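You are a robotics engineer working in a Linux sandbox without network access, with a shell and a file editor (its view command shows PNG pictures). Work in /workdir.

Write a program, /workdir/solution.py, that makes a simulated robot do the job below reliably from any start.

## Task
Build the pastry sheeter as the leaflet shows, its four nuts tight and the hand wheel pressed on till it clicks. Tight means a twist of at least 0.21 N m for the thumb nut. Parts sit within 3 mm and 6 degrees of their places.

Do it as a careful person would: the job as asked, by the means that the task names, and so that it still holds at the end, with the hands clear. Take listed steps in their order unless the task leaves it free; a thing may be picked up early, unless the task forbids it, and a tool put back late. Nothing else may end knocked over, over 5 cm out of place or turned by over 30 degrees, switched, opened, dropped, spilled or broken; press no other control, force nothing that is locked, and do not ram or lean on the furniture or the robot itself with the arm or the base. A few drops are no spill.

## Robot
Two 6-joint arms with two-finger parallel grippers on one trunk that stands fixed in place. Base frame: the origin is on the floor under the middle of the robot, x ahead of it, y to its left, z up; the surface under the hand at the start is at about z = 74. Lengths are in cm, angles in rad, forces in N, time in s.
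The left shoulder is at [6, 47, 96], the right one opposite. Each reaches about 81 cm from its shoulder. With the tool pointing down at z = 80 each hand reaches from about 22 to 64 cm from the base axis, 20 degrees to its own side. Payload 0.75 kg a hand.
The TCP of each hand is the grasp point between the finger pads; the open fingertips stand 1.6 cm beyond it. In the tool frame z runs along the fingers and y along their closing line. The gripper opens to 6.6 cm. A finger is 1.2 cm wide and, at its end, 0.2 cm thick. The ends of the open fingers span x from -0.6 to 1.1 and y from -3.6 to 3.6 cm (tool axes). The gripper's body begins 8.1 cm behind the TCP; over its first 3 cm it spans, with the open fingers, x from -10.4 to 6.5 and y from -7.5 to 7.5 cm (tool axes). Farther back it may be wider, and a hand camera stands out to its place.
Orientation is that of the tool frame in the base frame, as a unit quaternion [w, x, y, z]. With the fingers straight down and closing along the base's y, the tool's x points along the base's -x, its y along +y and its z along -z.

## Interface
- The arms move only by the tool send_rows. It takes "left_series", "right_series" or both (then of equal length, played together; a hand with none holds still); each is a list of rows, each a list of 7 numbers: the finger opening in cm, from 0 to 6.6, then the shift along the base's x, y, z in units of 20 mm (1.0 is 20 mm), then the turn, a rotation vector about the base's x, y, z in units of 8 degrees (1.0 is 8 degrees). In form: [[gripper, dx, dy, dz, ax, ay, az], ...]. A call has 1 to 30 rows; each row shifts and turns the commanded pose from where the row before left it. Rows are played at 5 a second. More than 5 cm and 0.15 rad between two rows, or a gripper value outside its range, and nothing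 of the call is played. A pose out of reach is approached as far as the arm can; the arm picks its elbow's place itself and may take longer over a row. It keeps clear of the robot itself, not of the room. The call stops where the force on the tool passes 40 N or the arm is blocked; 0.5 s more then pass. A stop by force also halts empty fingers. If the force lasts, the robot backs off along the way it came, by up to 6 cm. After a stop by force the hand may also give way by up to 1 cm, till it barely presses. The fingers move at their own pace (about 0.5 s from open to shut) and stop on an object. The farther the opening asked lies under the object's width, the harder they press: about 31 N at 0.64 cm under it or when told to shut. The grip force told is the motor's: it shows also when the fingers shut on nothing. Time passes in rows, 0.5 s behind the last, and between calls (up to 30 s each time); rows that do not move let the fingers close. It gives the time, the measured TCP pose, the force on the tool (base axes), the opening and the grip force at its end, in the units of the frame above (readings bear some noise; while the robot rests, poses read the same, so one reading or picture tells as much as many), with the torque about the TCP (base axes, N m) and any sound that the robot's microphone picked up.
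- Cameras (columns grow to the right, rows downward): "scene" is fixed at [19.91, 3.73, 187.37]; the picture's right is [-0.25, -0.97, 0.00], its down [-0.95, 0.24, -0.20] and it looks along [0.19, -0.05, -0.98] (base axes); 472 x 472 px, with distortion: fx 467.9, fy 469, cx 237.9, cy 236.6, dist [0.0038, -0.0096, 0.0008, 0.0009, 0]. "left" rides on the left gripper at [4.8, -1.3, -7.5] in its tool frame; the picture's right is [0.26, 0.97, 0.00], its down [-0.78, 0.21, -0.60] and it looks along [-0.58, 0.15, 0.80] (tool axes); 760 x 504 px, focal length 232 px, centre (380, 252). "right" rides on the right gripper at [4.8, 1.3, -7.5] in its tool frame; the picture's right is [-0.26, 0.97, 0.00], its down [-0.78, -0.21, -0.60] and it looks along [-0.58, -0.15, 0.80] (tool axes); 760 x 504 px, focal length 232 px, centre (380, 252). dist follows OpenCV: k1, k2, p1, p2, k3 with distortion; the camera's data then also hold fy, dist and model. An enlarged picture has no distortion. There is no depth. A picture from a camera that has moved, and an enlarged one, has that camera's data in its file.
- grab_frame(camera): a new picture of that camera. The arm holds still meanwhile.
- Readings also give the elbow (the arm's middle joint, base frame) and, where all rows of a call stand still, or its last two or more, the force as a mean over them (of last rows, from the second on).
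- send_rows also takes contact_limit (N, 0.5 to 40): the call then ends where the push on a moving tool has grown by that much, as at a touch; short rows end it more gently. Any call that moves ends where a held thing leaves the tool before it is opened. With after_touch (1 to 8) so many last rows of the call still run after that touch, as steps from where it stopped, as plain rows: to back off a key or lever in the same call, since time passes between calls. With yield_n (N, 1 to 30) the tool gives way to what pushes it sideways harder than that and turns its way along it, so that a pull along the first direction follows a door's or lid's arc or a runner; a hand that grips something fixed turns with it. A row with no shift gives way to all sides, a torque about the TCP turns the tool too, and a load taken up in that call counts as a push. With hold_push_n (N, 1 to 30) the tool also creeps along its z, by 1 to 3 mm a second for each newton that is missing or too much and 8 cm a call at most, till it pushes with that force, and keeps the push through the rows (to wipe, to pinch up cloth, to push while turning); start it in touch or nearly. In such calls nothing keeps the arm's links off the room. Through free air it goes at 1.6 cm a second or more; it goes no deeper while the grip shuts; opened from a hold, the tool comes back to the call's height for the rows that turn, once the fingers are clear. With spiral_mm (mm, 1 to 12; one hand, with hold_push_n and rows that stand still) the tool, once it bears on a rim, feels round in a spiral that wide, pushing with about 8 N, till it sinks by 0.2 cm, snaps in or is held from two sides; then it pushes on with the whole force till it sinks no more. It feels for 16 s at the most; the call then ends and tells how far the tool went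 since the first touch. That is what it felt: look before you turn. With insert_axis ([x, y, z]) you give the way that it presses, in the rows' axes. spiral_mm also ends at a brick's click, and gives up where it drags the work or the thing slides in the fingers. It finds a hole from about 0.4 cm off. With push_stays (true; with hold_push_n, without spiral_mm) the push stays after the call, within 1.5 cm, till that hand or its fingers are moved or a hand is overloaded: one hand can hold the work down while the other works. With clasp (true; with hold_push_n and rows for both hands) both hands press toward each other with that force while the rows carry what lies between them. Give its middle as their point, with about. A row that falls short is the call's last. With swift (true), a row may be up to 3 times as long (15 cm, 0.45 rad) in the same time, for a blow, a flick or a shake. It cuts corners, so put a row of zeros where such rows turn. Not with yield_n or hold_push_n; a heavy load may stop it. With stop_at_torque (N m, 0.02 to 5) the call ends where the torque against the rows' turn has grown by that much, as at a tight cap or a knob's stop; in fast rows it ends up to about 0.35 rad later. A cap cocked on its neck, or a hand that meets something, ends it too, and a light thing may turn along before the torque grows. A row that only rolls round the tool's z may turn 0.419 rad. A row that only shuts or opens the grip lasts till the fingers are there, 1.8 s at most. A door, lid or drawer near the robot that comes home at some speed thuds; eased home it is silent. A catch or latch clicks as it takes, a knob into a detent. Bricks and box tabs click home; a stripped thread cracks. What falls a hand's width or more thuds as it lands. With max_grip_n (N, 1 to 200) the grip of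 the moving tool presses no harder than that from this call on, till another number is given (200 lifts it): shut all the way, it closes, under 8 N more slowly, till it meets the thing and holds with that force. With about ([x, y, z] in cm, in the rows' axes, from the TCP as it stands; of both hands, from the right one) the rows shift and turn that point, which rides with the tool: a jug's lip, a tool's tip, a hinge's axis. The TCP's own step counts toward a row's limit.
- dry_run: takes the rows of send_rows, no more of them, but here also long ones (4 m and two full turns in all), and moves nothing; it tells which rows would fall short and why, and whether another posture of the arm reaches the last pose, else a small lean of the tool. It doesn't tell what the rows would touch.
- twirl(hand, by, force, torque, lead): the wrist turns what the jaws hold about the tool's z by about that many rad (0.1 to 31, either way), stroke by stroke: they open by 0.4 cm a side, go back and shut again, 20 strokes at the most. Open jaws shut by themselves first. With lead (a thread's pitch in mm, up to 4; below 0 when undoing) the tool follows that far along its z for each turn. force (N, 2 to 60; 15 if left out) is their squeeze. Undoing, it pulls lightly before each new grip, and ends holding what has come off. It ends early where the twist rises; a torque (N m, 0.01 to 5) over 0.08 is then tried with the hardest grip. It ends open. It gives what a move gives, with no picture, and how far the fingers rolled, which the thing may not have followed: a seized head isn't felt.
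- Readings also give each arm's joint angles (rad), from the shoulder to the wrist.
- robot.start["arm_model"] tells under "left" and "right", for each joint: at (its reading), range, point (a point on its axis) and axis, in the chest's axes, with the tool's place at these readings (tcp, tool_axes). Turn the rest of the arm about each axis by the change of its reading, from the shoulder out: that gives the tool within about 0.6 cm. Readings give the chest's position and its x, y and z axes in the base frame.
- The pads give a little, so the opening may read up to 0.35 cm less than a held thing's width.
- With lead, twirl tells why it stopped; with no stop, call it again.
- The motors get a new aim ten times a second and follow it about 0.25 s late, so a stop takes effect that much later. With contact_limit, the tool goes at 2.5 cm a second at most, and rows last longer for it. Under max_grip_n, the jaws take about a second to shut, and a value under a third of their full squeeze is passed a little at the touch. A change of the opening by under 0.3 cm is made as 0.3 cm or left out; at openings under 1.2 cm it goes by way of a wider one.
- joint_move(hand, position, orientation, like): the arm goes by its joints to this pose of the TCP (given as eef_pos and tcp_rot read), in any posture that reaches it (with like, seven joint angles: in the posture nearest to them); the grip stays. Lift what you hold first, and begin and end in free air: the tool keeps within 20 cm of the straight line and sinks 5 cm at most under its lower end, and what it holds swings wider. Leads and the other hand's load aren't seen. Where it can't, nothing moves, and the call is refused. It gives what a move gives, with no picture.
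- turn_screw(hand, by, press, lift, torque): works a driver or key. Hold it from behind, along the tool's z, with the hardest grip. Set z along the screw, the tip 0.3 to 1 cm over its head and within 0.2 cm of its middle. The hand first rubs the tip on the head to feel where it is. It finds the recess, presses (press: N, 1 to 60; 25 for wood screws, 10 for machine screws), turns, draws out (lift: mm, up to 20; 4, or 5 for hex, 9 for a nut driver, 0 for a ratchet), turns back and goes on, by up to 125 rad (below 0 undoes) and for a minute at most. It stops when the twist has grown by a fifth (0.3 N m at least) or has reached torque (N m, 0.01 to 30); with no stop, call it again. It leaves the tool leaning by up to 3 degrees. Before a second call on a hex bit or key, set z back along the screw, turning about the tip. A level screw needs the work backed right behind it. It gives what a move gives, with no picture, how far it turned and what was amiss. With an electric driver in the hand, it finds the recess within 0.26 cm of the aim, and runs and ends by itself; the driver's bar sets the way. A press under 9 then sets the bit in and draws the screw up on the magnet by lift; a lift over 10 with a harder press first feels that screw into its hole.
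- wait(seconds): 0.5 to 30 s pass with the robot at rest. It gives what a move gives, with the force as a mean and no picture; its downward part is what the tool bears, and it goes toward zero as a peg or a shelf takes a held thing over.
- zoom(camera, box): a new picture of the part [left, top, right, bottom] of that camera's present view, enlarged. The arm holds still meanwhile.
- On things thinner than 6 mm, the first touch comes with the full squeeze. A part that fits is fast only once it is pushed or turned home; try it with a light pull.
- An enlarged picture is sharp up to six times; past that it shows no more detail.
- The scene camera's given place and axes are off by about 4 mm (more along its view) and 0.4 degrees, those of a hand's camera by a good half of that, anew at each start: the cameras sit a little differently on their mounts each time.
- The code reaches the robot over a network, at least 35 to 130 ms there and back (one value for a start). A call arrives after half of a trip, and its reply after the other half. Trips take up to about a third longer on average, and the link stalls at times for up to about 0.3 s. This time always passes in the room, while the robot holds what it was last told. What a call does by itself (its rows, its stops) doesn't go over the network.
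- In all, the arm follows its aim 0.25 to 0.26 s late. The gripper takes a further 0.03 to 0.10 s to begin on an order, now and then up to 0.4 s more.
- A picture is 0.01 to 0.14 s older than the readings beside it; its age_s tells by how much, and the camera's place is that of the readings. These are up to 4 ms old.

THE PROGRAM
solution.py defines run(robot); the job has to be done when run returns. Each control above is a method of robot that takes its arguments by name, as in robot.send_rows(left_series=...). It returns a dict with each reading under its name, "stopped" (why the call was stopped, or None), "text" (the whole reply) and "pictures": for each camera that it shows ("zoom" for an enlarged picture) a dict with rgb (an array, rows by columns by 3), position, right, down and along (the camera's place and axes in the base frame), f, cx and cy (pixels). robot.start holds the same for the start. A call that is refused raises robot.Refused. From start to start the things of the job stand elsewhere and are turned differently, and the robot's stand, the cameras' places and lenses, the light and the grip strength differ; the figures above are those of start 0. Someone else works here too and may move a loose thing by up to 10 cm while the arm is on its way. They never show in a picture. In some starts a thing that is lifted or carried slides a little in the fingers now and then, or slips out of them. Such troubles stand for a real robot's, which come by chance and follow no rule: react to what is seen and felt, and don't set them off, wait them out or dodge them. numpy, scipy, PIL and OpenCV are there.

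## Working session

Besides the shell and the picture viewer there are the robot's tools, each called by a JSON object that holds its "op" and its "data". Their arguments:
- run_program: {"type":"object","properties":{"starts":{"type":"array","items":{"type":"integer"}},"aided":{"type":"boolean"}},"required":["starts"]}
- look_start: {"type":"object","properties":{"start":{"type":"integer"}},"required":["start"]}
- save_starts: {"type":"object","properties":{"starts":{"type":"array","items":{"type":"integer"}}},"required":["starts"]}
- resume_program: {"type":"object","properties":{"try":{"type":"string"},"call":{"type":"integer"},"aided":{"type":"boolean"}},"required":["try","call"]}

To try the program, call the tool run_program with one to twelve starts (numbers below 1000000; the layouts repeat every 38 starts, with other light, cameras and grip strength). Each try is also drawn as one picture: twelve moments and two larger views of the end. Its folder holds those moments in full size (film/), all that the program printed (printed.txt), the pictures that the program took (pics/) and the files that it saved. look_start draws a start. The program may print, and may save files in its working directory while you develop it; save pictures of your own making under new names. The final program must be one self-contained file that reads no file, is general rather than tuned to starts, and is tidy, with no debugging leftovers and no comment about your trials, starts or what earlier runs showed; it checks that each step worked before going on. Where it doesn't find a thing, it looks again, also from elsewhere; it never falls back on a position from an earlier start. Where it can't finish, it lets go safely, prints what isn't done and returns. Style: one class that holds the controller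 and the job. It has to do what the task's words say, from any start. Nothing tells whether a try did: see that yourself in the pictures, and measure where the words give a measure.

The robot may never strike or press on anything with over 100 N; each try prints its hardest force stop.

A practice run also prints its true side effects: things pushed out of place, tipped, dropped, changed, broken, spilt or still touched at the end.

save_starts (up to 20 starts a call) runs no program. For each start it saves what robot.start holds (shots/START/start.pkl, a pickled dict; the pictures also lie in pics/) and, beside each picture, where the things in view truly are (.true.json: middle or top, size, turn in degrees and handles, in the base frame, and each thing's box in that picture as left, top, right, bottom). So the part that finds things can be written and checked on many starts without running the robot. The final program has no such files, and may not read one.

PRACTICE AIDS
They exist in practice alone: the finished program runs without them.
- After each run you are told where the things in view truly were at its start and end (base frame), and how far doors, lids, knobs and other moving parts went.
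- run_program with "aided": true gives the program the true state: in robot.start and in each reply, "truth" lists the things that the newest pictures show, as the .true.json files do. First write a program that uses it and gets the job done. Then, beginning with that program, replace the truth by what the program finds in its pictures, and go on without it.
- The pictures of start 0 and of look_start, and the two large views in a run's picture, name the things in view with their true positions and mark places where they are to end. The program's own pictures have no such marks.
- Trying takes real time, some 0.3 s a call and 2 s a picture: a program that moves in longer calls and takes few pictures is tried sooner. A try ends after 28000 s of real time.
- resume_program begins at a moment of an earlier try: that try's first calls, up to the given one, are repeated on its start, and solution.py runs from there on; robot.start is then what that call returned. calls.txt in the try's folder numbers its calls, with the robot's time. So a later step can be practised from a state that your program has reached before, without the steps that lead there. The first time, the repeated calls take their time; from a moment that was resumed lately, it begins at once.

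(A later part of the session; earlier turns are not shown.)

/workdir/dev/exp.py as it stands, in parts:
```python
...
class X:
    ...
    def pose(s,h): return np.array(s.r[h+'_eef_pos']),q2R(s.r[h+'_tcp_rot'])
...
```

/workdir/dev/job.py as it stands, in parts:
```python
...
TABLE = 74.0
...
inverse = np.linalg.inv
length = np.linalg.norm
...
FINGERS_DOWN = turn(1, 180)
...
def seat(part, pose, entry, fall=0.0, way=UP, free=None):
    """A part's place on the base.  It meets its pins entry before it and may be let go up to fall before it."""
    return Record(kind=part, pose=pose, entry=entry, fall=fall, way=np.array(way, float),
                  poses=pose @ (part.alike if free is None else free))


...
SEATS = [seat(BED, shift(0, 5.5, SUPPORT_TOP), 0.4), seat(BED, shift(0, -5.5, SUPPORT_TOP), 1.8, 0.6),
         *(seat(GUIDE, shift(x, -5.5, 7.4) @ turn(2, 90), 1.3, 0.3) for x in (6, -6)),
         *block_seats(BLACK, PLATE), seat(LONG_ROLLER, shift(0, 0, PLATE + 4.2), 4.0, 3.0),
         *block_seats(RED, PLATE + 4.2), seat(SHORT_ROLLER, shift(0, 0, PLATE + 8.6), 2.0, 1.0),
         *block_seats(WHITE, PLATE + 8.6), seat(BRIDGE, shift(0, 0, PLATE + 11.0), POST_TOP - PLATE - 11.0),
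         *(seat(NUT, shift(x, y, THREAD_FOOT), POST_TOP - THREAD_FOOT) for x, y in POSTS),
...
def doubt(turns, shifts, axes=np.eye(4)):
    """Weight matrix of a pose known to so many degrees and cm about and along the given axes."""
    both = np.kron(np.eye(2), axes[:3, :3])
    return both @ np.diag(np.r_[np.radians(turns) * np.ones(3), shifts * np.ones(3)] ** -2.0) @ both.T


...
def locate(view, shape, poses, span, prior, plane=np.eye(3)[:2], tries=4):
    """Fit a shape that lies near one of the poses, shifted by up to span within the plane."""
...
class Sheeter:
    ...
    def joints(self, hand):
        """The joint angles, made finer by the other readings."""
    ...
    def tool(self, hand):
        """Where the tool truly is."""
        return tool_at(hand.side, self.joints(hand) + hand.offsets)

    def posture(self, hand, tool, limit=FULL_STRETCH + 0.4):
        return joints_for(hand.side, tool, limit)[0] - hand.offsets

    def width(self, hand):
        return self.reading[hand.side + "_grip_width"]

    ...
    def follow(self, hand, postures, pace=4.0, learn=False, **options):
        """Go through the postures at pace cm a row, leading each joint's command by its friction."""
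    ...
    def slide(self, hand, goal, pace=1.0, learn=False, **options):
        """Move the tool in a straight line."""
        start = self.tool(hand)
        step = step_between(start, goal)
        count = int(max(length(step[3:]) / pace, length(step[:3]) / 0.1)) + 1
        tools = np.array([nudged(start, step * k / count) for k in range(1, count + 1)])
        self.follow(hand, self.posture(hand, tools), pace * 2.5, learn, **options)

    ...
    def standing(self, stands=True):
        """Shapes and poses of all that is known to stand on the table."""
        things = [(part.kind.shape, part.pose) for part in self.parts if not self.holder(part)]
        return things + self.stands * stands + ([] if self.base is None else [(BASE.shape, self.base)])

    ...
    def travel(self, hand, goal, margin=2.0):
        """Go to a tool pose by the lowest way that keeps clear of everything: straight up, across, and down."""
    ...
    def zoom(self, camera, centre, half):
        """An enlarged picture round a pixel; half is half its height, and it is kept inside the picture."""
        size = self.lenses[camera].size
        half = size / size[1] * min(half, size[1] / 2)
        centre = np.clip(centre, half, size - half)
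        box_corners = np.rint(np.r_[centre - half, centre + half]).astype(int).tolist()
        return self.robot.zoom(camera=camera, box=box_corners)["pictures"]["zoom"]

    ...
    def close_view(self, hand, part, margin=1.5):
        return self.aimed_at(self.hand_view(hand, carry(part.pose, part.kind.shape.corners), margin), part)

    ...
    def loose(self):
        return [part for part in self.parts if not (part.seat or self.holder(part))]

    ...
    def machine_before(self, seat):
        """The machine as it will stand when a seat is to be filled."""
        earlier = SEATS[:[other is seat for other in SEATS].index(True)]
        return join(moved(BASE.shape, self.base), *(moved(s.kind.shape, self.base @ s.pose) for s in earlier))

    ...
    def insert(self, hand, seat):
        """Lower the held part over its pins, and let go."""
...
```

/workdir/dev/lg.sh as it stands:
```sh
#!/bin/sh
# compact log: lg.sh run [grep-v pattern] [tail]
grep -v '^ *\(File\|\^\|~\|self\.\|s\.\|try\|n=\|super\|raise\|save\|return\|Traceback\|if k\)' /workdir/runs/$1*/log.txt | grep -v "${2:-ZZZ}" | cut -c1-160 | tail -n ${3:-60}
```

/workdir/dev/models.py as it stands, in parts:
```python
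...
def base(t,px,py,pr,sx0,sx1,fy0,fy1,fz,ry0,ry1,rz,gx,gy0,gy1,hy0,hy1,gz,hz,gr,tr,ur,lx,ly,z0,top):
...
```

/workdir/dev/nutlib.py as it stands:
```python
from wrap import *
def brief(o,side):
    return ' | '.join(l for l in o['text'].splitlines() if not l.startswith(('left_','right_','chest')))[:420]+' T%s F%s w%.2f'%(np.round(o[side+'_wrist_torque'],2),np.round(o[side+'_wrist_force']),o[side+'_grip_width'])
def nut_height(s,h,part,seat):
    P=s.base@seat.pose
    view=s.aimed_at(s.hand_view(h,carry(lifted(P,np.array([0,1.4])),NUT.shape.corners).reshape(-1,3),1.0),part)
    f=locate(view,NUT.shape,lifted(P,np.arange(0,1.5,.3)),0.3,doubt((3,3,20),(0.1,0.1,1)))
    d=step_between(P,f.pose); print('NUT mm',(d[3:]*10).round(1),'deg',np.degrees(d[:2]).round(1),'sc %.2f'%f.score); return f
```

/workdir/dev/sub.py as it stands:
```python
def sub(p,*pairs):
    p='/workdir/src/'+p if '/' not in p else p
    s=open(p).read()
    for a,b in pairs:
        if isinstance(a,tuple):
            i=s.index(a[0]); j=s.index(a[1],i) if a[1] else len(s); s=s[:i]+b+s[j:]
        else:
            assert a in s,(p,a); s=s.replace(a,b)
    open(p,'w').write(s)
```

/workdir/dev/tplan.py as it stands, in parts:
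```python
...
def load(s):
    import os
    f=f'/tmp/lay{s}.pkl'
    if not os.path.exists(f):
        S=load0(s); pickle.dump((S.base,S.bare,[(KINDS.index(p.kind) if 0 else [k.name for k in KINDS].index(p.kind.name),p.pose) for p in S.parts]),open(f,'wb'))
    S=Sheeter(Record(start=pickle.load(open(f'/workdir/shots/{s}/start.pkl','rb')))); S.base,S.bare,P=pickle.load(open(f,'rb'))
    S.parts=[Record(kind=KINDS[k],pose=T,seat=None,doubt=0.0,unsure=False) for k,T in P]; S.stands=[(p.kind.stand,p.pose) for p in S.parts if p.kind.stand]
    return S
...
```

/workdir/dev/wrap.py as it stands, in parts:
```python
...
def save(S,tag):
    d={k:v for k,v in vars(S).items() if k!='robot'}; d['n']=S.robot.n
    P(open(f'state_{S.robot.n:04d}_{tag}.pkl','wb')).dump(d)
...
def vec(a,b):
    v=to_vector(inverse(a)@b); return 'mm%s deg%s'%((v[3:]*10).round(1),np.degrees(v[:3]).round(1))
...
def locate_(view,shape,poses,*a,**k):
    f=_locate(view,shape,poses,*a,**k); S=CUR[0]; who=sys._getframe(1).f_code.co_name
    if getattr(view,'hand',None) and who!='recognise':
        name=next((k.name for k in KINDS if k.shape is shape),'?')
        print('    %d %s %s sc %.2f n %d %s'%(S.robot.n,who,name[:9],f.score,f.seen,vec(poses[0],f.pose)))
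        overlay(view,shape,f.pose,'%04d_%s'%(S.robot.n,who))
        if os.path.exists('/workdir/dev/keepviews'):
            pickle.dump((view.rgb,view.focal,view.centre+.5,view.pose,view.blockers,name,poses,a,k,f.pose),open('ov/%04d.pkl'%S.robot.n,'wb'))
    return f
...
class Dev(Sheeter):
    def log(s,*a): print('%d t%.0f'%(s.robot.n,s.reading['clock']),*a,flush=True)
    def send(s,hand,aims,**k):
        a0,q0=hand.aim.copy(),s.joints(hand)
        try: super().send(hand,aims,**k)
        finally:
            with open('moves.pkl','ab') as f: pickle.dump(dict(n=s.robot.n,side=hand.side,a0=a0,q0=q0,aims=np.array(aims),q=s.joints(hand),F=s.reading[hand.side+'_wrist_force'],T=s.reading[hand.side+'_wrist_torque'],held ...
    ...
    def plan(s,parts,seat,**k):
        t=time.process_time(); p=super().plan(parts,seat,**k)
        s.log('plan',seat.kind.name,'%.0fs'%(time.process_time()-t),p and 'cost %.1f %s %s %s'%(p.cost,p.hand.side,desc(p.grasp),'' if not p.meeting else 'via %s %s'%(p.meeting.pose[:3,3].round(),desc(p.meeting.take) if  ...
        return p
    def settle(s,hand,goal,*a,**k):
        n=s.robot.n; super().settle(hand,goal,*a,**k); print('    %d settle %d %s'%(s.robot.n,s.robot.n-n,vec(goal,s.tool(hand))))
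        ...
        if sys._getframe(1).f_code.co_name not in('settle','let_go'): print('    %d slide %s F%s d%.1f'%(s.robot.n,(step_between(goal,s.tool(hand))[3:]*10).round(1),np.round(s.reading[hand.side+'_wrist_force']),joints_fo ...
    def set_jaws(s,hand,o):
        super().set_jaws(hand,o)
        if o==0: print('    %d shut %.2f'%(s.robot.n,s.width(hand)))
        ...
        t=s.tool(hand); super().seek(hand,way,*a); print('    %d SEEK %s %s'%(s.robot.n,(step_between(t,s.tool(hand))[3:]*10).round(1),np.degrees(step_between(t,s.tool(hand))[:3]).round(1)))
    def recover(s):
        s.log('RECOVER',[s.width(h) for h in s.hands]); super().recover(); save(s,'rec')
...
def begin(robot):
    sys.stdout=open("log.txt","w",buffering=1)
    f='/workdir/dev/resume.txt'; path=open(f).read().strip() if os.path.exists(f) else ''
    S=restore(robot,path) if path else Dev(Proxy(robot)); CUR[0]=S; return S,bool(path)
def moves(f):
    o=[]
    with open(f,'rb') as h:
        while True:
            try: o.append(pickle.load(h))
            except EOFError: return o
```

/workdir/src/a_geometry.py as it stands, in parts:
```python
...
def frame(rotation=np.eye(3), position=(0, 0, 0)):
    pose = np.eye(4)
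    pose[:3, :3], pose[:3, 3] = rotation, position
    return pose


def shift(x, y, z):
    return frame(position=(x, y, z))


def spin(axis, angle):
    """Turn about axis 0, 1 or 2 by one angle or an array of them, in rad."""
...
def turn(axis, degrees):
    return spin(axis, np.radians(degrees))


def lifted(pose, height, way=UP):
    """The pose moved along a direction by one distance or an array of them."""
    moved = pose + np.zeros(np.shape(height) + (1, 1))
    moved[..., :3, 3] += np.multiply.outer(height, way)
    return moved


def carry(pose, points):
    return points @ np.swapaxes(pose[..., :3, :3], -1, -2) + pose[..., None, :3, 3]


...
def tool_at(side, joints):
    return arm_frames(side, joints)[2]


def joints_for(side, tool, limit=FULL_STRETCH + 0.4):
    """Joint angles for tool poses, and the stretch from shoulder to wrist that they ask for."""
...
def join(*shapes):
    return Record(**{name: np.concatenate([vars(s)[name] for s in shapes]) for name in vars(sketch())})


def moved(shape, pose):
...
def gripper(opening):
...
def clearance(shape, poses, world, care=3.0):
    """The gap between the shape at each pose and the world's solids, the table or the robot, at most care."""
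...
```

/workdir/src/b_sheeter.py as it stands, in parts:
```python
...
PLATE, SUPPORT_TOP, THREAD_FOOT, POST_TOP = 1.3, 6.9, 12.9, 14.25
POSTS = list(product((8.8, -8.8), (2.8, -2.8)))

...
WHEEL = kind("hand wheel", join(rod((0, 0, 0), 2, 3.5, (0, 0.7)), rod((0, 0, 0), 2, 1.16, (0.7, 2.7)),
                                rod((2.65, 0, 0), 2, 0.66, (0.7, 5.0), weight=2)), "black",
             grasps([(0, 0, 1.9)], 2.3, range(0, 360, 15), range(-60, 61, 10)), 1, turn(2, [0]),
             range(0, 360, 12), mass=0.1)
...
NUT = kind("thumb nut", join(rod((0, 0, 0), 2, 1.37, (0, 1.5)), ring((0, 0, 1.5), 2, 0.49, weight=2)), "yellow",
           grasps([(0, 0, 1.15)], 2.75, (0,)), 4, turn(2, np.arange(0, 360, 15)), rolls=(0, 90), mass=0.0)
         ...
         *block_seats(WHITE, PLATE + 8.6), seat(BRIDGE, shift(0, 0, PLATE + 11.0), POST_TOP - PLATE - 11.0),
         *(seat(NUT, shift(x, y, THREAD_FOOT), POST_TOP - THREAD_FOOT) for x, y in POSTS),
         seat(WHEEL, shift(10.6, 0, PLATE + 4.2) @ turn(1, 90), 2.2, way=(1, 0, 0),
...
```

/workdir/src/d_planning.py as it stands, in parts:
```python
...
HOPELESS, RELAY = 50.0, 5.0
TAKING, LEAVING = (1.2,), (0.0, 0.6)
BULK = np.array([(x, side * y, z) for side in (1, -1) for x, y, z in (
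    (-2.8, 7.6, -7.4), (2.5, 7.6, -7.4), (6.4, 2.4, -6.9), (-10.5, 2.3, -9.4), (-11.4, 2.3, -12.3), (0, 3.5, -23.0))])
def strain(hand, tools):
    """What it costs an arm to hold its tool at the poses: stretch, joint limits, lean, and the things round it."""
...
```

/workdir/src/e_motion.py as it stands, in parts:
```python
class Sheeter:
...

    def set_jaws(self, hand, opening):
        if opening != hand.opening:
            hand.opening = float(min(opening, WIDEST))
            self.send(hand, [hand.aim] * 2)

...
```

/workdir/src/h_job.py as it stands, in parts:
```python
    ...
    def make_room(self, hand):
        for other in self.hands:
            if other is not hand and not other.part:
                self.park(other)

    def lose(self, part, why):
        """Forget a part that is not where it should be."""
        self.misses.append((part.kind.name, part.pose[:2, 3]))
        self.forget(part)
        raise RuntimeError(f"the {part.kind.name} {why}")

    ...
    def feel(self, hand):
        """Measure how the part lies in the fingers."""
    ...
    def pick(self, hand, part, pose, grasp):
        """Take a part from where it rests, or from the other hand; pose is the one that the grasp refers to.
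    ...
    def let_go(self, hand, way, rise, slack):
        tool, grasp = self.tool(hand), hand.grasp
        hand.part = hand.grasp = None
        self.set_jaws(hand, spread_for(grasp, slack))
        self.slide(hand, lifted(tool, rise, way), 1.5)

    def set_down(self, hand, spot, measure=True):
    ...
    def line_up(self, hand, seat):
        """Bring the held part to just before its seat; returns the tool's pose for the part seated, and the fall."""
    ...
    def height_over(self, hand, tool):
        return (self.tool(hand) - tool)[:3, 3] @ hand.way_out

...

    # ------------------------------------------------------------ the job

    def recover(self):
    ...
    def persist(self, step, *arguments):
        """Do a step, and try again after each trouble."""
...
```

```bash
cd /workdir && grep -v 'nut_height\|slide' runs/028*/log.txt | cut -c1-200 | tail -42
```

```text
    582 settle 2 mm[0.2 0.3 0.5] deg[-0.2 -0.2  0.1]
0 w2.69 g10 -0.10/2 -0.03/1 -0.05/3 -0.11/11 -0.06/10 -0.07/9 -0.07/10 [ 2.  4. -9.]
NUT mm [-0.4  1.1  6.9] deg [ 1.5 -0.6] sc 0.55
    594 settle 1 mm[-0.5 -0.4  1.7] deg[-0.   0.1  0.1]
1 w2.69 g10 -0.03/5 -0.11/7 -0.09/2 -0.10/6 -0.02/7 -0.10/8 -0.08/11 [-2. -4. -0.]
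NUT mm [-0.2  1.1  6.2] deg [ 1.9 -0.8] sc 0.56
    606 settle 1 mm[ 0.5  0.5 -1.2] deg[ 0.1 -0.   0.1]
2 w2.75 g10 -0.03/8 -0.04/4 -0.09/8 -0.11/4 -0.10/13 -0.06/13 -0.07/7 [-1. -0.  2.]
NUT mm [-0.2  1.3  5.7] deg [ 2.1 -0.5] sc 0.54
    622 settle 5 mm[-0.9 -0.7  0.6] deg[ 0.2 -0.1  0. ]
3 w2.65 g9 -0.04/13 -0.07/5 -0.08/4 -0.11/6 -0.09/13 -0.03/6 -0.08/7 [15. 16.  0.]
NUT mm [-0.1  0.7  4.1] deg [ 1.2 -0.8] sc 0.57
    635 settle 2 mm[-0.1 -0.6 -1.3] deg[ 0.1 -0.2 -0. ]
4 w2.75 g10 -0.06/8 -0.05/6 -0.08/2 -0.07/8 -0.07/10 -0.06/7 -0.07/4 [1. 2. 4.]
NUT mm [-0.   1.   3.4] deg [ 1.3 -0.6] sc 0.58
    648 settle 2 mm[-0.  -0.1  0.5] deg[0.2 0.2 0. ]
5 w2.69 g10 -0.07/6 -0.05/7 -0.09/9 -0.14/11 -0.07/6 -0.07/8 -0.05/9 [18. 22. -1.]
NUT mm [-0.4  0.8  2. ] deg [ 1.3 -0.3] sc 0.56
    664 settle 5 mm[-0.4 -0.4 -0.4] deg[-0.1 -0.2  0.2]
6 w2.75 g10 -0.02/12 -0.06/6 -0.10/8 -0.08/4 -0.04/10 -0.12/9 -0.15/11 [ -6. -10.   0.]
NUT mm [-0.2  1.   1.7] deg [ 1.8 -0.6] sc 0.53
    677 settle 2 mm[-0.2 -0.7 -1. ] deg[ 0.1  0.1 -0.2]
   STOP 685 send_rows stopped in row 3 (right hand): the held thing left the tool; the commanded pose is now the measured 
Traceback (most recent call last):
  File "solution.py", line 19, in run
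    roll(a); out.append('%.2f/%.0f'%tq())
    ~~~~^^^
  File "solution.py", line 10, in roll
    s.send(h,list(A)+[A[-1]],**k)
    ~~~~~~^^^^^^^^^^^^^^^^^^^^^^^
  File "/workdir/dev/wrap.py", line 55, in send
    try: super().send(hand,aims,**k)
         ~~~~~~~~~~~~^^^^^^^^^^^^^^^
  File "/workdir/dev/job.py", line 940, in send
    raise RuntimeError(self.reading["stopped"] or f"the {hand.side} arm fell short")
RuntimeError: stopped in row 3 (right hand): the held thing left the tool; the commanded pose is now the measured one
```

```bash
cd /workdir && python - <<'E'
import sys; sys.path.insert(0,'/workdir/dev')
from wrap import *
for m in moves('runs/028_start14/moves.pkl')[-9:]: print(m['n'],m['aims'][-1][5].round(2),((m['aims'][-1]-m['q'])*1000).round(),m['T'],np.round(m['F']),tool_at('right',m['q'])[:3,3])
E
ls runs/028*/state* | tail -1
cat > solution.py <<'E'
import sys; sys.path.insert(0,'/workdir/dev')
from nutlib import *
def run(robot):
    s,resumed=begin(robot)
    try:
        h=s.hands[1]; seat=SEATS[14]; part=next(p for p in s.parts if p.seat is seat)
        P=frame(np.eye(3),(s.base@seat.pose)[:3,3]); z=0.1
        def roll(to,step=.4,**k):
            a=h.aim.copy(); n=int(abs(to-a[5])/step)+1; A=np.tile(a,(n,1)); A[:,5]=np.linspace(a[5],to,n+1)[1:]
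            try: s.send(h,list(A)+[A[-1]],**k)
            except RuntimeError: print(brief(s.reading,'right'))
        def tq(): return -s.reading['right_wrist_torque'][2],(h.aim-s.joints(h))[5]*1000
        for k,g in enumerate((12,12,12,20,200,200)):
            s.set_jaws(h,3.6); roll(-2.5)
            c=[lifted(P,z-0.05)@turn(2,a)@shift(0,0,1.15+.9)@FINGERS_DOWN for a in range(0,360,1)]
            t=min(c,key=lambda t:abs(s.posture(h,t)[5]+2.5)); s.settle(h,t)
            h.opening=0.; s.send(h,[h.aim]*3,max_grip_n=g)
            out=[]
            for a in np.linspace(-2.5,2.5,15)[1:]:
                roll(a); out.append('%.2f/%.0f'%tq())
            print(k,'w%.2f g%.0f'%(s.width(h),s.reading['right_gripper_force']),' '.join(out),np.round(s.reading['right_wrist_force']))
            s.set_jaws(h,3.6); f=nut_height(s,h,part,seat); z=max(0,f.pose[2,3]-P[2,3]); save(s,'k%d'%k)
    except Exception: traceback.print_exc(file=sys.stdout)
E
ls /workdir/runs/028*/state*k6.pkl > dev/resume.txt
```

```text
677 -2.5 [  2. -45. -13.  -0.  -4.   0.] [-0.17, 0.27, -0.08] [ 2.  2. -6.] [39.68 -6.49 89.08]
678 -2.5 [  3. -46.  -9.   2.  -6.  -0.] [0.23, -0.15, -0.04] [-2. -4. -4.] [39.8  -6.48 89.19]
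679 -1.79 [  3. -45. -11.   3.  -6.  13.] [0.03, -0.08, 0.1] [ 9. 10.  0.] [39.79 -6.53 89.17]
680 -1.07 [  2. -46. -10.   6. -10.  10.] [-0.41, 0.28, 0.05] [ 3.  2. -1.] [39.74 -6.59 89.18]
681 -0.36 [  2. -46.  -7.   5. -15.   6.] [-0.2, 0.07, 0.05] [-10. -12.  -6.] [39.7  -6.56 89.24]
682 0.36 [  1. -46.  -4.   4. -18.   8.] [-0.47, 0.22, 0.11] [-6. -9. -4.] [39.68 -6.53 89.32]
683 1.07 [  2. -46.  -2.   2. -20.  27.] [-0.11, 0.19, 0.37] [ 0.  0. -4.] [39.68 -6.51 89.4 ]
684 1.79 [-10. -46.   1. -11.  -9.   9.] [-0.04, -0.12, 0.1] [ -8.  -5. -11.] [39.15 -5.75 89.42]
685 2.5 [ -5. -39.   6.  -6.   0.   4.] [0.14, 0.06, -0.01] [-1. -2. -1.] [39.67 -5.69 89.95]
runs/028_start14/state_0674_k6.pkl
```

```bash
cd /workdir && cat > solution.py <<'E'
import sys; sys.path.insert(0,'/workdir/dev')
from nutlib import *
def run(robot):
    s,resumed=begin(robot)
    try:
        h=s.hands[1]; seat=SEATS[14]; part=next(p for p in s.parts if p.seat is seat)
        P=frame(np.eye(3),(s.base@seat.pose)[:3,3]); z=0.1
        def roll(to,step=.4,**k):
            a=h.aim.copy(); n=int(abs(to-a[5])/step)+1; A=np.tile(a,(n,1)); A[:,5]=np.linspace(a[5],to,n+1)[1:]
            try: s.send(h,list(A)+[A[-1]],**k)
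            except RuntimeError: print(brief(s.reading,'right')); return True
        def tq(): return s.reading['right_wrist_torque'][2],(h.aim-s.joints(h))[5]*1000,10*length(s.tool(h)[:2,3]-P[:2,3])
        for k,(g,A) in enumerate(((200,np.r_[-1.5,-.5,0:2.5:.12]),(12,np.r_[-2.4:-1.2:.1]),(200,np.r_[-2.4:-.5:.1]))):
            s.set_jaws(h,3.6); s.slide(h,lifted(s.tool(h),1.5)); roll(-2.5)
            c=[lifted(P,z-0.25)@turn(2,a)@shift(0,0,1.15+.9)@FINGERS_DOWN@shift(-.1,0,0) for a in range(0,360,1)]
            t=min(c,key=lambda t:abs(s.posture(h,t)[5]+2.5)); s.settle(h,lifted(t,1.5)); s.settle(h,t)
            h.opening=0.; s.send(h,[h.aim]*3,max_grip_n=g)
            out=[]
            for a in A:
                st=roll(a); out.append('%.1f:%.2f/%.0f/%.0f'%(a,*tq()))
                if st or tq()[2]>5: break
            print(k,'w%.2f g%.0f'%(s.width(h),s.reading['right_gripper_force']),' '.join(out),np.round(s.reading['right_wrist_force']))
            s.set_jaws(h,3.6); f=nut_height(s,h,part,seat); z=max(0,f.pose[2,3]-P[2,3]); save(s,'k%d'%k)
    except Exception: traceback.print_exc(file=sys.stdout)
E
```

```text
(no output)
```

{"op": "resume_program", "data": {"try": "028_start14", "call": 674}}

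```text
start 14: the program ran to its end; ended at 1039 s after 60 calls; force stops 0; side effects: none; picture: runs/029_start14/film.png
truly, at the start (base frame, cm): sheeter base middle [41.5, 3.1, 81.1], turned -87.0 degrees; black bearing block middle [26.4, -12.0, 76.1], turned -66.0 degrees; black bearing block middle [28.5, -17.5, 76.1], turned -90.0 degrees; red bearing block middle [26.7, -22.4, 76.2], turned -79.0 degrees; red bearing block middle [28.5, -27.5, 76.2], turned -90.0 degrees; white bearing block middle [28.4, -32.6, 75.2], turned -93.0 degrees; white bearing block middle [29.5, -37.1, 75.2], turned -93.0 degrees; long-axle roller middle [27.3, 32.3, 77.0], turned -176.0 degrees; short-axle roller middle [34.8, 34.3, 77.0], turned -176.0 degrees; steel dough bed middle [44.9, 33.5, 75.4], turned -92.0 degrees; yellow dough guide middle [49.2, -15.3, 74.9], turned 15.0 degrees; steel dough bed middle [53.9, 33.3, 75.4], turned -92.0 degrees; yellow dough guide middle [53.2, -12.9, 74.9], turned -177.0 degrees; bridge plate middle [40.7, -21.7, 75.5], turned -92.0 degrees; thumb nut middle [28.0, 11.9, 74.7], turned 152.0 degrees; thumb nut middle [52.7, 18.0, 74.7], turned -82.0 degrees
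truly, at the end (base frame, cm): sheeter base middle [41.5, 3.1, 81.1], turned -87.0 degrees; black bearing block middle [41.9, -5.7, 77.5], turned -87.0 degrees; black bearing block middle [41.1, 12.0, 77.5], turned -87.0 degrees; red bearing block middle [41.0, 11.9, 81.8], turned 93.0 degrees; red bearing block middle [41.8, -5.7, 81.8], turned 93.0 degrees; white bearing block middle [41.0, 12.0, 85.2], turned 93.0 degrees; white bearing block middle [41.9, -5.7, 85.2], turned 93.0 degrees; long-axle roller middle [41.5, 1.5, 79.6], turned 3.0 degrees; short-axle roller middle [41.4, 3.2, 84.0], turned 3.0 degrees; steel dough bed middle [36.1, 2.8, 81.2], turned 93.0 degrees; yellow dough guide middle [36.2, -3.1, 82.4], turned -87.0 degrees; steel dough bed middle [47.0, 3.4, 81.2], turned -87.0 degrees; yellow dough guide middle [35.7, 8.8, 82.4], turned -87.0 degrees; bridge plate middle [41.5, 3.1, 87.9], turned -87.0 degrees; thumb nut middle [28.0, 11.9, 74.7], turned 152.0 degrees; thumb nut middle [52.7, 18.0, 74.7], turned -82.0 degrees
```

```bash
cd /workdir && grep -v 'nut_height\|slide\|settle' runs/029*/log.txt | cut -c1-600 | tail -20
```

```text
0 w2.58 g33 -1.5:0.06/7/1 -0.5:0.07/5/1 0.0:0.07/4/1 0.1:0.14/8/1 0.2:0.16/4/0 0.4:0.14/6/0 0.5:0.19/7/0 0.6:0.18/8/0 0.7:0.23/10/0 0.8:0.31/16/0 1.0:0.38/21/0 1.1:0.47/29/1 1.2:0.46/29/2 1.3:0.13/10/3 1.4:0.28/18/5 [-7. -6. -9.]
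NUT mm [ 0.1  0.2 -0.6] deg [ 0.7 -0.3] sc 0.66
1 w2.75 g12 -2.4:0.14/10/1 -2.3:0.02/9/2 -2.2:0.22/17/2 -2.1:0.15/14/3 -2.0:0.26/19/4 -1.9:0.12/12/5 -1.8:0.17/13/6 [-7. -7.  2.]
NUT mm [-0.1  0.8 -0.3] deg [ 0.2 -0.9] sc 0.64
2 w2.58 g33 -2.4:0.48/31/1 -2.3:0.38/22/1 -2.2:0.23/17/1 -2.1:0.20/13/1 -2.0:0.43/33/1 -1.9:0.47/32/0 -1.8:0.45/34/2 -1.7:0.21/15/3 -1.6:0.30/18/4 -1.5:0.39/29/6 [-4. -8.  2.]
NUT mm [ 0.1 -0.1  0.9] deg [-1.5 -1.1] sc 0.60
```

```bash
cd /workdir && cat > /tmp/e.py <<'E'
import sys; sys.path.insert(0,'/workdir/dev')
from sub import sub
sub('b_sheeter.py',
('POSTS = list(','THREAD_LENGTH, PITCH = 0.7, 0.125\nPOSTS = list('),
('''seat(NUT, shift(x, y, THREAD_FOOT), POST_TOP - THREAD_FOOT) for''','''seat(NUT, shift(x, y, THREAD_FOOT + THREAD_LENGTH), 0.65) for'''))
s=open('/workdir/src/d_planning.py').read()
s+='''

def best_stroke(hand, nut, world):
    """The arc over which a hand can best turn a nut clockwise, leaning towards its shoulder if it has to."""
    best, angles = Record(worth=0.0), np.arange(0, -4 * np.pi, -0.1)
    for lean in (0, -10, 10, -20, 20, -30, 30):
        grasp = turn(1, lean) @ FINGERS_DOWN
        grasp = grasp @ shift(0, 0, (carry(grasp, gripper(2.7).corners)[:, 2].min() - 0.35) / -grasp[2, 2])
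        grasp = shift(1.0 * grasp[0, 2] / grasp[2, 2] - grasp[0, 3] - (0 - 0), 0, 0) @ grasp
        tools = nut @ spin(2, angles) @ grasp
        costs = strain(hand, tools)
        good = (costs < 3.5) & (clearance(gripper(NUT_OPENING), tools, world, 1.0) > 0.15)
        for run in np.split(np.arange(len(angles)), np.flatnonzero(~good)):
            run = run[good[run]]
            worth = len(run) / (3 + costs[run].mean()) if len(run) > 4 else 0.0
            if worth > best.worth:
                best = Record(worth=worth, hand=hand, grasp=spin(2, angles[run[0]]) @ grasp, arc=0.1 * (len(run) - 1))
    return best
'''
s=s.replace('''        grasp = turn(1, lean) @ FINGERS_DOWN
        grasp = grasp @ shift(0, 0, (carry(grasp, gripper(2.7).corners)[:, 2].min() - 0.35) / -grasp[2, 2])
        grasp = shift(1.0 * grasp[0, 2] / grasp[2, 2] - grasp[0, 3] - (0 - 0), 0, 0) @ grasp
''','''        grasp = turn(1, lean) @ FINGERS_DOWN @ shift(0, 0, -1.1)
        grasp = lifted(grasp, 0.35 - carry(grasp, gripper(2.7).corners)[:, 2].min())
''').replace('TAKING, LEAVING = (1.2,), (0.0, 0.6)\n','TAKING, LEAVING, NUT_OPENING = (1.2,), (0.0, 0.6), 4.2\nTIGHT, LEAST_TIGHT = 0.30, 0.25  # N m over the twist that the wrist shows when a nut runs free\n')
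open('/workdir/src/d_planning.py','w').write(s)
sub('h_job.py',
('''    # ------------------------------------------------------------ the job
''','''    # ------------------------------------------------------------ tightening a nut

    def thread_left(self, hand, nut):
        """Measure a nut on its post; returns how far it has still to go."""
        foot = self.base @ lifted(nut.seat.pose, -THREAD_LENGTH)
        found = locate(self.close_view(hand, nut), NUT.shape, lifted(foot, np.arange(0, 1.5, 0.3)), 0.3,
                       doubt((3, 3, 20), (0.1, 0.1, 1)))
        if found.score < 0.3:
            self.fallen.add(NUT.name)
            self.lose(nut, "is not on its post")
        nut.pose = shift(*found.pose[:2, 3], max(found.pose[2, 3], foot[2, 3]))
        return nut.pose[2, 3] - foot[2, 3]

    def swing(self, stroke, nut, start, end):
        """Move the hand about the nut's axis between two angles of a stroke, following the thread."""
        angles = np.linspace(start, end, int(abs(end - start) / 0.28) + 2)[1:]
        tools = lifted(nut.pose, 0 * angles) @ spin(2, -angles) @ stroke.grasp
        tools[:, 2, 3] -= PITCH * angles / (2 * np.pi)
        self.follow(stroke.hand, self.posture(stroke.hand, tools))

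    def screw(self, stroke, nut, twists, step):
        """Turn the gripped nut through a stroke, noting the twists, until it is tight or the fingers slip on it.

        Returns the angle and the highest twist that was reached, over the wrist's own friction.
        """
        hand, angle, peak = stroke.hand, 0.0, 0.0
        while angle < stroke.arc and peak < TIGHT:
            idle = min(np.median(twists[:20]), 0.12)
            goal = min(angle + (0.1 if max(twists[-3:]) > idle + 0.12 else step), stroke.arc)
            self.swing(stroke, nut, angle, goal)
            angle, tool = goal, self.tool(hand)
            twists.append(tool[:3, 2] @ self.reading[hand.side + "_wrist_torque"] / tool[2, 2])
            peak = max(peak, twists[-1] - idle)
            if length((tool @ inverse(stroke.grasp) - nut.pose)[:2, 3]) > 0.4:
                break
        return angle, peak

    def tighten(self, nut):
        """Run a nut down its thread, stroke by stroke, until it is tight."""
        foot = shift(*nut.pose[:2, 3], TABLE + THREAD_FOOT)
        nut.pose, twists = lifted(foot, THREAD_LENGTH), [0.08]
        world = join(*(moved(shape, pose) for shape, pose in self.standing() if pose is not nut.pose))
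        stroke = max((best_stroke(hand, foot, world) for hand in self.hands), key=lambda stroke: stroke.worth)
        if not stroke.worth:
            raise RuntimeError("no hand can turn the nut")
        hand, near_misses = stroke.hand, 0
        self.make_room(hand)
        self.set_jaws(hand, NUT_OPENING)
        self.travel(hand, lifted(nut.pose @ stroke.grasp, 3.0))
        left = self.thread_left(hand, nut)
        self.settle(hand, lifted(nut.pose @ stroke.grasp, 1.8), 0.15)
        for _ in range(int(70 / stroke.arc)):
            self.settle(hand, nut.pose @ stroke.grasp, 0.12)
            self.set_jaws(hand, 0.0)
            angle, peak = self.screw(stroke, nut, twists, 1.1 if left > 0.3 else 0.3)
            self.set_jaws(hand, NUT_OPENING)
            left = self.thread_left(hand, nut)
            near_misses += peak > LEAST_TIGHT
            if left < 0.22 and (peak >= TIGHT or near_misses >= 3):
                nut.fast = True
                self.slide(hand, lifted(self.tool(hand), 4.0), 1.5)
                return
            self.swing(stroke, nut, angle, 0.0)
        raise RuntimeError("a thumb nut does not get tight")

    # ------------------------------------------------------------ the job
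'''),
('''                hand.part = hand.grasp = None
        for hand in sorted''','''                hand.part = hand.grasp = None
            if not (hand.part or hand.opening):
                self.set_jaws(hand, self.width(hand) + 1.2)
        for hand in sorted'''))
s=open('/workdir/dev/wrap.py').read()
s=s.replace("""    def recover(s):""","""    def screw(s,stroke,nut,twists,step):
        n=len(twists); r=super().screw(stroke,nut,twists,step)
        print('    %d SCREW %s lean %.0f arc %.1f left %.1f -> %.1f peak %.2f w%.2f |'%(s.robot.n,stroke.hand.side[0],np.degrees(np.arcsin(np.hypot(*stroke.grasp[:2,2]))),stroke.arc,10*(nut.pose[2,3]-86.9),*r,s.width(stroke.hand)),' '.join('%.0f'%(100*t) for t in twists[n:])); return r
    def tighten(s,nut):
        save(s,'tighten'); super().tighten(nut)
    def recover(s):""").replace("and who!='recognise'","and who not in('recognise','thread_left')")
open('/workdir/dev/wrap.py','w').write(s)
E
python /tmp/e.py && ./mk.sh && cat > /tmp/t.py <<'E'
import sys; sys.path.insert(0,'/workdir/dev')
from tplan import *
for L in (14,15,19,5,10,4):
    S=load(L); W=S.machine_before(SEATS[13]); o=[]
    for seat in SEATS[13:17]:
        foot=shift(*(S.base@seat.pose)[:2,3],86.9); t=time.time()
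        b=max((best_stroke(h,foot,W) for h in S.hands),key=lambda b:b.worth)
        o.append('%s lean %.0f arc %.1f w%.0f (%.1fs)'%(b.hand.side[0],np.degrees(np.arcsin(np.hypot(*b.grasp[:2,2]))),b.arc,b.worth,time.time()-t) if b.worth else 'NONE')
    print(L,S.base[:2,3],o)
E
python /tmp/t.py; cat > solution.py <<'E'
import sys; sys.path.insert(0,'/workdir/dev')
from wrap import *
def run(robot):
    s,resumed=begin(robot)
    try:
        for seat in SEATS[13:17]:
            s.persist(s.mount,seat); s.persist(s.tighten,next(p for p in s.parts if p.seat is seat))
        save(s,'nuts'); s.plan([p for p in s.loose() if p.kind is WHEEL],SEATS[17])
    except Exception: traceback.print_exc(file=sys.stdout)
E
echo /workdir/runs/026_start14/state_0540_bridge.pkl > dev/resume.txt; ls pics | head -40 | tr '\n' ' '
```

```text
14 [41.5  3.1] ['r lean 0 arc 5.5 w10 (0.2s)', 'r lean 0 arc 5.8 w17 (0.1s)', 'l lean 0 arc 5.8 w18 (0.1s)', 'l lean 0 arc 5.8 w19 (0.1s)']
15 [46.1 -0.3] ['r lean 20 arc 2.7 w7 (0.1s)', 'r lean 0 arc 5.8 w17 (0.1s)', 'l lean 20 arc 2.9 w8 (0.1s)', 'l lean 0 arc 5.8 w17 (0.1s)']
19 [42.  -2.5] ['r lean 0 arc 5.8 w17 (0.1s)', 'r lean 0 arc 5.8 w19 (0.1s)', 'l lean 0 arc 5.6 w11 (0.1s)', 'l lean 0 arc 5.8 w18 (0.1s)']
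5 [ 42.  -17.5] ['r lean 0 arc 5.8 w19 (0.1s)', 'r lean 0 arc 5.8 w19 (0.1s)', 'r lean 0 arc 5.8 w16 (0.1s)', 'r lean 0 arc 5.8 w19 (0.1s)']
10 [48.7 -3.2] ['r lean 20 arc 3.0 w8 (0.1s)', 'r lean 0 arc 5.8 w17 (0.1s)', 'l lean 30 arc 2.0 w5 (0.1s)', 'l lean 20 arc 2.8 w7 (0.1s)']
4 [ 49.6 -11.5] ['r lean 0 arc 5.8 w19 (0.1s)', 'r lean 0 arc 5.8 w18 (0.1s)', 'r lean 30 arc 1.9 w5 (0.1s)', 'r lean 30 arc 1.3 w3 (0.1s)']
a.png b.png c.png m.png m1.png w.png 
```

```bash
cd /workdir && cat > solution.py <<'E'
import sys; sys.path.insert(0,'/workdir/dev')
from wrap import *
B,ST=job.best_stroke,job.strain
def forced(lean):
    def f(hand,nut,world):
        job.strain=lambda h,t: ST(h,t)+100*((np.degrees(np.arccos(np.clip(-t[:,2,2],-1,1)))<lean-1)|(joints_for(h.side,t)[1]>57.5)*(lean>0))
        try: return B(hand,nut,world)
        finally: job.strain=ST
    return f
def run(robot):
    s,resumed=begin(robot)
    try:
        for seat,lean in zip(SEATS[13:17],(20,0,30,0)):
            job.best_stroke=forced(lean)
            s.persist(s.mount,seat); s.persist(s.tighten,next(p for p in s.parts if p.seat is seat))
        save(s,'nuts'); s.plan([p for p in s.loose() if p.kind is WHEEL],SEATS[17])
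    except Exception: traceback.print_exc(file=sys.stdout)
E
```

```text
(no output)
```

{"op": "resume_program", "data": {"try": "026_start14", "call": 540}}

```text
start 14: the program ran to its end; ended at 2006 s after 655 calls; force stops 0; side effects: none; picture: runs/030_start14/film.png
truly, at the start (base frame, cm): sheeter base middle [41.5, 3.1, 81.1], turned -87.0 degrees; black bearing block middle [26.4, -12.0, 76.1], turned -66.0 degrees; black bearing block middle [28.5, -17.5, 76.1], turned -90.0 degrees; red bearing block middle [26.7, -22.4, 76.2], turned -79.0 degrees; red bearing block middle [28.5, -27.5, 76.2], turned -90.0 degrees; white bearing block middle [28.4, -32.6, 75.2], turned -93.0 degrees; white bearing block middle [29.5, -37.1, 75.2], turned -93.0 degrees; long-axle roller middle [27.3, 32.3, 77.0], turned -176.0 degrees; short-axle roller middle [34.8, 34.3, 77.0], turned -176.0 degrees; steel dough bed middle [44.9, 33.5, 75.4], turned -92.0 degrees; yellow dough guide middle [49.2, -15.3, 74.9], turned 15.0 degrees; steel dough bed middle [53.9, 33.3, 75.4], turned -92.0 degrees; yellow dough guide middle [53.2, -12.9, 74.9], turned -177.0 degrees; bridge plate middle [40.7, -21.7, 75.5], turned -92.0 degrees; thumb nut middle [28.0, 11.9, 74.7], turned 152.0 degrees; thumb nut middle [52.7, 18.0, 74.7], turned -82.0 degrees
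truly, at the end (base frame, cm): sheeter base middle [41.5, 3.1, 81.1], turned -87.0 degrees; black bearing block middle [41.9, -5.7, 77.5], turned -87.0 degrees; black bearing block middle [41.1, 12.0, 77.5], turned -87.0 degrees; red bearing block middle [41.0, 11.9, 81.8], turned 93.0 degrees; red bearing block middle [41.9, -5.7, 81.8], turned 93.0 degrees; white bearing block middle [41.0, 12.0, 85.2], turned 93.0 degrees; white bearing block middle [41.9, -5.7, 85.2], turned 93.0 degrees; long-axle roller middle [41.6, 1.5, 79.6], turned 3.0 degrees; short-axle roller middle [41.4, 3.2, 83.9], turned 3.0 degrees; steel dough bed middle [36.1, 2.8, 81.2], turned 93.0 degrees; yellow dough guide middle [36.2, -3.1, 82.4], turned -87.0 degrees; steel dough bed middle [47.0, 3.4, 81.2], turned -87.0 degrees; yellow dough guide middle [35.7, 8.8, 82.4], turned -87.0 degrees; bridge plate middle [41.5, 3.1, 87.9], turned -87.0 degrees; thumb nut middle [43.9, 12.1, 87.7], turned 23.0 degrees; thumb nut middle [39.1, -5.8, 87.7], turned -67.0 degrees
```

```bash
cd /workdir && dev/lg.sh 030 'slide\|settle\|sight\|feel\|shut' 70
```

```text
540 t805 plan thumb nut 0s cost 2.6 right +0.0/+10 
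554 t822 plan thumb nut 0s cost 1.2 right +0.0/+9 
    566 check_seated thumb nut sc 0.64 n 95 mm[-0.4  0.2  0.2] deg[-0.3 -1.2  0. ]
    578 SCREW r lean 20 arc 2.5 left 7.2 -> 2.5 peak 0.09 w2.62 | -6 1 10
    586 SCREW r lean 20 arc 2.5 left 6.7 -> 2.5 peak 0.05 w2.62 | -10 6 0
    593 SCREW r lean 20 arc 2.5 left 6.5 -> 2.5 peak 0.06 w2.65 | -9 1 7
    600 SCREW r lean 20 arc 2.5 left 6.3 -> 2.5 peak 0.00 w2.69 | -9 -3 -2
    607 SCREW r lean 20 arc 2.5 left 5.4 -> 2.5 peak 0.03 w2.69 | -3 -4 1
    614 SCREW r lean 20 arc 2.5 left 5.2 -> 2.5 peak 0.14 w2.62 | -7 -0 12
    623 SCREW r lean 20 arc 2.5 left 4.9 -> 2.5 peak 0.06 w2.62 | -2 3 4 -5 5
    630 SCREW r lean 20 arc 2.5 left 4.0 -> 2.5 peak 0.00 w2.69 | -11 -2 -3
    637 SCREW r lean 20 arc 2.5 left 3.6 -> 2.5 peak 0.07 w2.69 | -5 6 -2
    654 SCREW r lean 20 arc 2.5 left 2.9 -> 2.5 peak 0.09 w2.65 | -2 4 6 -3 -4 -6 -0 2 8
    667 SCREW r lean 20 arc 2.5 left 2.8 -> 2.5 peak 0.08 w2.62 | 7 3 0 -4 1 -4 -1 2 4
    680 SCREW r lean 20 arc 2.5 left 2.2 -> 2.5 peak 0.06 w2.62 | -10 2 -5 -9 -12 -11 -7 6 -3
    693 SCREW r lean 20 arc 2.5 left 2.0 -> 2.5 peak 0.17 w2.69 | 6 -7 -1 -4 -8 -7 2 -3 16
    709 SCREW r lean 20 arc 2.5 left 1.2 -> 2.5 peak 0.13 w2.69 | -8 12 -6 1 8 -4 -1 -10 -9 -6 -6 6
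    722 SCREW r lean 20 arc 2.5 left 0.6 -> 2.5 peak 0.19 w2.65 | -3 -5 -1 -0 -7 -5 8 7 18
    729 SCREW r lean 20 arc 2.5 left 0.2 -> 0.3 peak 0.37 w2.62 | 18 18 37
732 t1159 plan thumb nut 0s cost 5.0 left +0.0/+30 
747 t1178 plan thumb nut 0s cost 1.1 left -0.0/+30 
    761 check_seated thumb nut sc 0.66 n 95 mm[0.5 0.6 0.1] deg[-0.8 -0.3  0. ]
    774 SCREW r lean 0 arc 5.8 left 7.8 -> 5.8 peak 0.03 w2.69 | 9 8 8 11 2 4
    786 SCREW r lean 0 arc 5.8 left 7.3 -> 5.8 peak 0.04 w2.69 | 10 12 10 7 3 9
    798 SCREW r lean 0 arc 5.8 left 6.2 -> 5.8 peak 0.02 w2.62 | 9 10 11 6 5 4
    810 SCREW r lean 0 arc 5.8 left 4.0 -> 5.8 peak 0.05 w2.62 | 5 8 13 4 2 13
    821 SCREW r lean 0 arc 5.8 left 3.5 -> 5.8 peak 0.04 w2.62 | 6 10 10 12 3 1
    847 SCREW r lean 0 arc 5.8 left 2.7 -> 5.8 peak 0.05 w2.62 | 5 8 10 5 9 8 5 10 10 8 3 11 13 10 2 8 6 6 8 2
    865 SCREW r lean 0 arc 5.8 left 1.2 -> 3.2 peak 0.35 w2.62 | 8 8 10 8 7 10 4 6 5 29 34 43
868 t1408 plan thumb nut 0s cost 1.8 left +0.0/+10 
883 t1426 plan thumb nut 0s cost 0.2 left -0.0/+10 
    898 check_seated thumb nut sc 0.51 n 95 mm[-0.6  0.2  0.6] deg[-0.4  1.6  0. ]
    915 SCREW l lean 30 arc 3.8 left 6.7 -> 3.8 peak 0.29 w2.62 | -19 -18 -2 -15 -19 -21 11 3
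    924 SCREW l lean 30 arc 3.8 left 5.8 -> 2.4 peak 0.15 w2.62 | 0 -6 -3 -16
    932 SCREW l lean 30 arc 3.8 left 5.9 -> 3.8 peak 0.07 w2.69 | 1 -16 -3 2
    941 SCREW l lean 30 arc 3.8 left 5.2 -> 3.8 peak 0.08 w2.62 | -4 -21 -5 3
    953 SCREW l lean 30 arc 3.8 left 5.2 -> 3.8 peak 0.15 w2.62 | 10 -2 -2 1 -14 1 0
    962 SCREW l lean 30 arc 3.8 left 3.3 -> 3.8 peak 0.11 w2.65 | 3 -12 2 6
    980 SCREW l lean 30 arc 3.8 left 2.5 -> 2.5 peak 0.27 w2.69 | 2 17 20 22 6 8 -3 -0 5 -5 -9 -18 -11
    988 SCREW l lean 30 arc 3.8 left 3.0 -> 3.8 peak 0.05 w2.62 | 0 -4 -4 -2
    1006 SCREW l lean 30 arc 3.8 left 2.3 -> 3.8 peak 0.09 w2.69 | 4 -2 -2 -14 4 -5 -13 -18 -19 3 -2 -7 -8
    1027 SCREW l lean 30 arc 3.8 left 0.7 -> 2.7 peak 0.17 w2.69 | 12 12 -0 7 11 -0 10 -15 -8 4 -9 -15 -17 -23 -19
    1052 SCREW l lean 30 arc 3.8 left 0.3 -> 3.8 peak 0.31 w2.65 | 21 8 2 6 6 -15 -12 -17 -10 -20 -17 -18 -4 14 -5 16 18 26
1055 t1744 plan thumb nut 0s cost 6.6 left +0.0/+20 
1073 t1767 plan thumb nut 0s cost 0.4 left -0.0/+20 
   STOP 1082 send_rows stopped in row 2 (left hand): it sank and bears again, or is held from two sides; the commanded pose
    1082 SEEK [-1.5 -1.3 -5.7] [-0.4 -0.3 -0. ]
    1085 check_seated thumb nut sc 0.57 n 95 mm[ 0.9  0.2 -0.3] deg[-0.3  0.5  0. ]
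    1102 SCREW l lean 0 arc 5.8 left 7.3 -> 5.8 peak 0.04 w2.62 | 8 12 7 6 11 10
    1115 SCREW l lean 0 arc 5.8 left 6.7 -> 5.8 peak 0.02 w2.62 | 7 10 10 6 6 9
    1126 SCREW l lean 0 arc 5.8 left 5.4 -> 5.8 peak 0.06 w2.62 | 8 11 7 11 5 14
    1137 SCREW l lean 0 arc 5.8 left 4.1 -> 5.8 peak 0.01 w2.62 | 8 8 7 6 8 9
    1148 SCREW l lean 0 arc 5.8 left 3.3 -> 5.8 peak 0.06 w2.62 | 8 8 13 7 14 7
    1174 SCREW l lean 0 arc 5.8 left 2.0 -> 5.8 peak 0.05 w2.62 | 9 9 9 4 11 8 7 9 7 7 9 10 7 10 11 7 13 11 8 6
    1192 SCREW l lean 0 arc 5.8 left 0.9 -> 3.5 peak 0.41 w2.62 | 7 5 5 10 10 10 7 9 5 10 33 36 49
1195 t2006 plan hand wheel 18s cost 8.6 right +0.0/+30 
```

```bash
cd /workdir && cat > /tmp/e.py <<'E'
import sys; sys.path.insert(0,'/workdir/dev')
from sub import sub
sub('d_planning.py',
('''best = Record(worth=worth, hand=hand, grasp=spin(2, angles[run[0]]) @ grasp, arc=0.1 * (len(run) - 1))''',
'''best = Record(worth=worth, hand=hand, grasp=spin(2, angles[run[0]]) @ grasp, arc=0.1 * (len(run) - 1),
                              samples=1 + abs(lean) // 6)'''),
('TIGHT, LEAST_TIGHT = 0.30, 0.25','TIGHT, LEAST_TIGHT = 0.30, 0.23'),
('''leaning towards its shoulder if it has to."""''','''leaning towards its shoulder if it has to.

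    The more it leans, the more samples of the twist it takes to tell when the nut is tight.
    """'''))
sub('h_job.py',
('idle = min(np.median(twists[:20]), 0.12)','idle = np.clip(np.median(twists[:20]), 0.02, 0.12)'),
('peak = max(peak, twists[-1] - idle)','peak = max(peak, np.mean(twists[-stroke.samples:]) - idle)'),
('tools = lifted(nut.pose, 0 * angles) @ spin(2, -angles) @ stroke.grasp','tools = nut.pose @ spin(2, -angles) @ stroke.grasp'),
('            self.set_jaws(hand, 0.0)\n            angle, peak','            self.set_jaws(hand, 0.0, 32)\n            angle, peak'),
('near_misses += peak > LEAST_TIGHT','near_misses += peak > LEAST_TIGHT and left < 0.22'))
sub('e_motion.py',
('''    def set_jaws(self, hand, opening):''','''    def set_jaws(self, hand, opening, force=200):'''),
('self.send(hand, [hand.aim] * 2)','self.send(hand, [hand.aim] * 2, max_grip_n=force)'))
s=open('/workdir/dev/wrap.py').read()
s=s.replace("""    def set_jaws(s,hand,o):
        super().set_jaws(hand,o)""","""    def set_jaws(s,hand,o,*a):
        super().set_jaws(hand,o,*a)""")
open('/workdir/dev/wrap.py','w').write(s)
E
python /tmp/e.py && ./mk.sh && cat > solution.py <<'E'
import sys; sys.path.insert(0,'/workdir/dev')
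from nutlib import *
def run(robot):
    s,resumed=begin(robot)
    try:
        seat=SEATS[17]
        while not any(h.part for h in s.hands):
            plan=s.plan([p for p in s.loose() if p.kind is WHEEL],seat); s.pick(plan.hand,plan.part,plan.pose,plan.grasp)
        h=plan.hand; part=h.part; save(s,'wheelheld')
        tool,fall=s.line_up(h,seat); save(s,'lined'); s.log(s.tool(h)[:3,2],s.tool(h)[:3,0])
        s.robot.grab_frame(camera='right'); s.robot.zoom(camera='scene',box=[100,150,260,310])
        for g in np.arange(2.0,-1.5,-0.3):
            s.slide(h,lifted(tool,g,h.way_out),0.4); print('goal %.1f at %.2f F %.0f'%(g,s.height_over(h,tool),np.dot(s.reading['right_wrist_force'],h.way_out)))
            if s.height_over(h,tool)>g+.9: break
        s.feel(h); print('held wheel',vec(s.base@seat.pose,part.pose)); save(s,'pushed')
        s.robot.zoom(camera='scene',box=[100,150,260,310])
    except Exception: traceback.print_exc(file=sys.stdout)
E
ls /workdir/runs/030*/state*nuts.pkl | tee dev/resume.txt
```

```text
/workdir/runs/030_start14/state_1195_nuts.pkl
```

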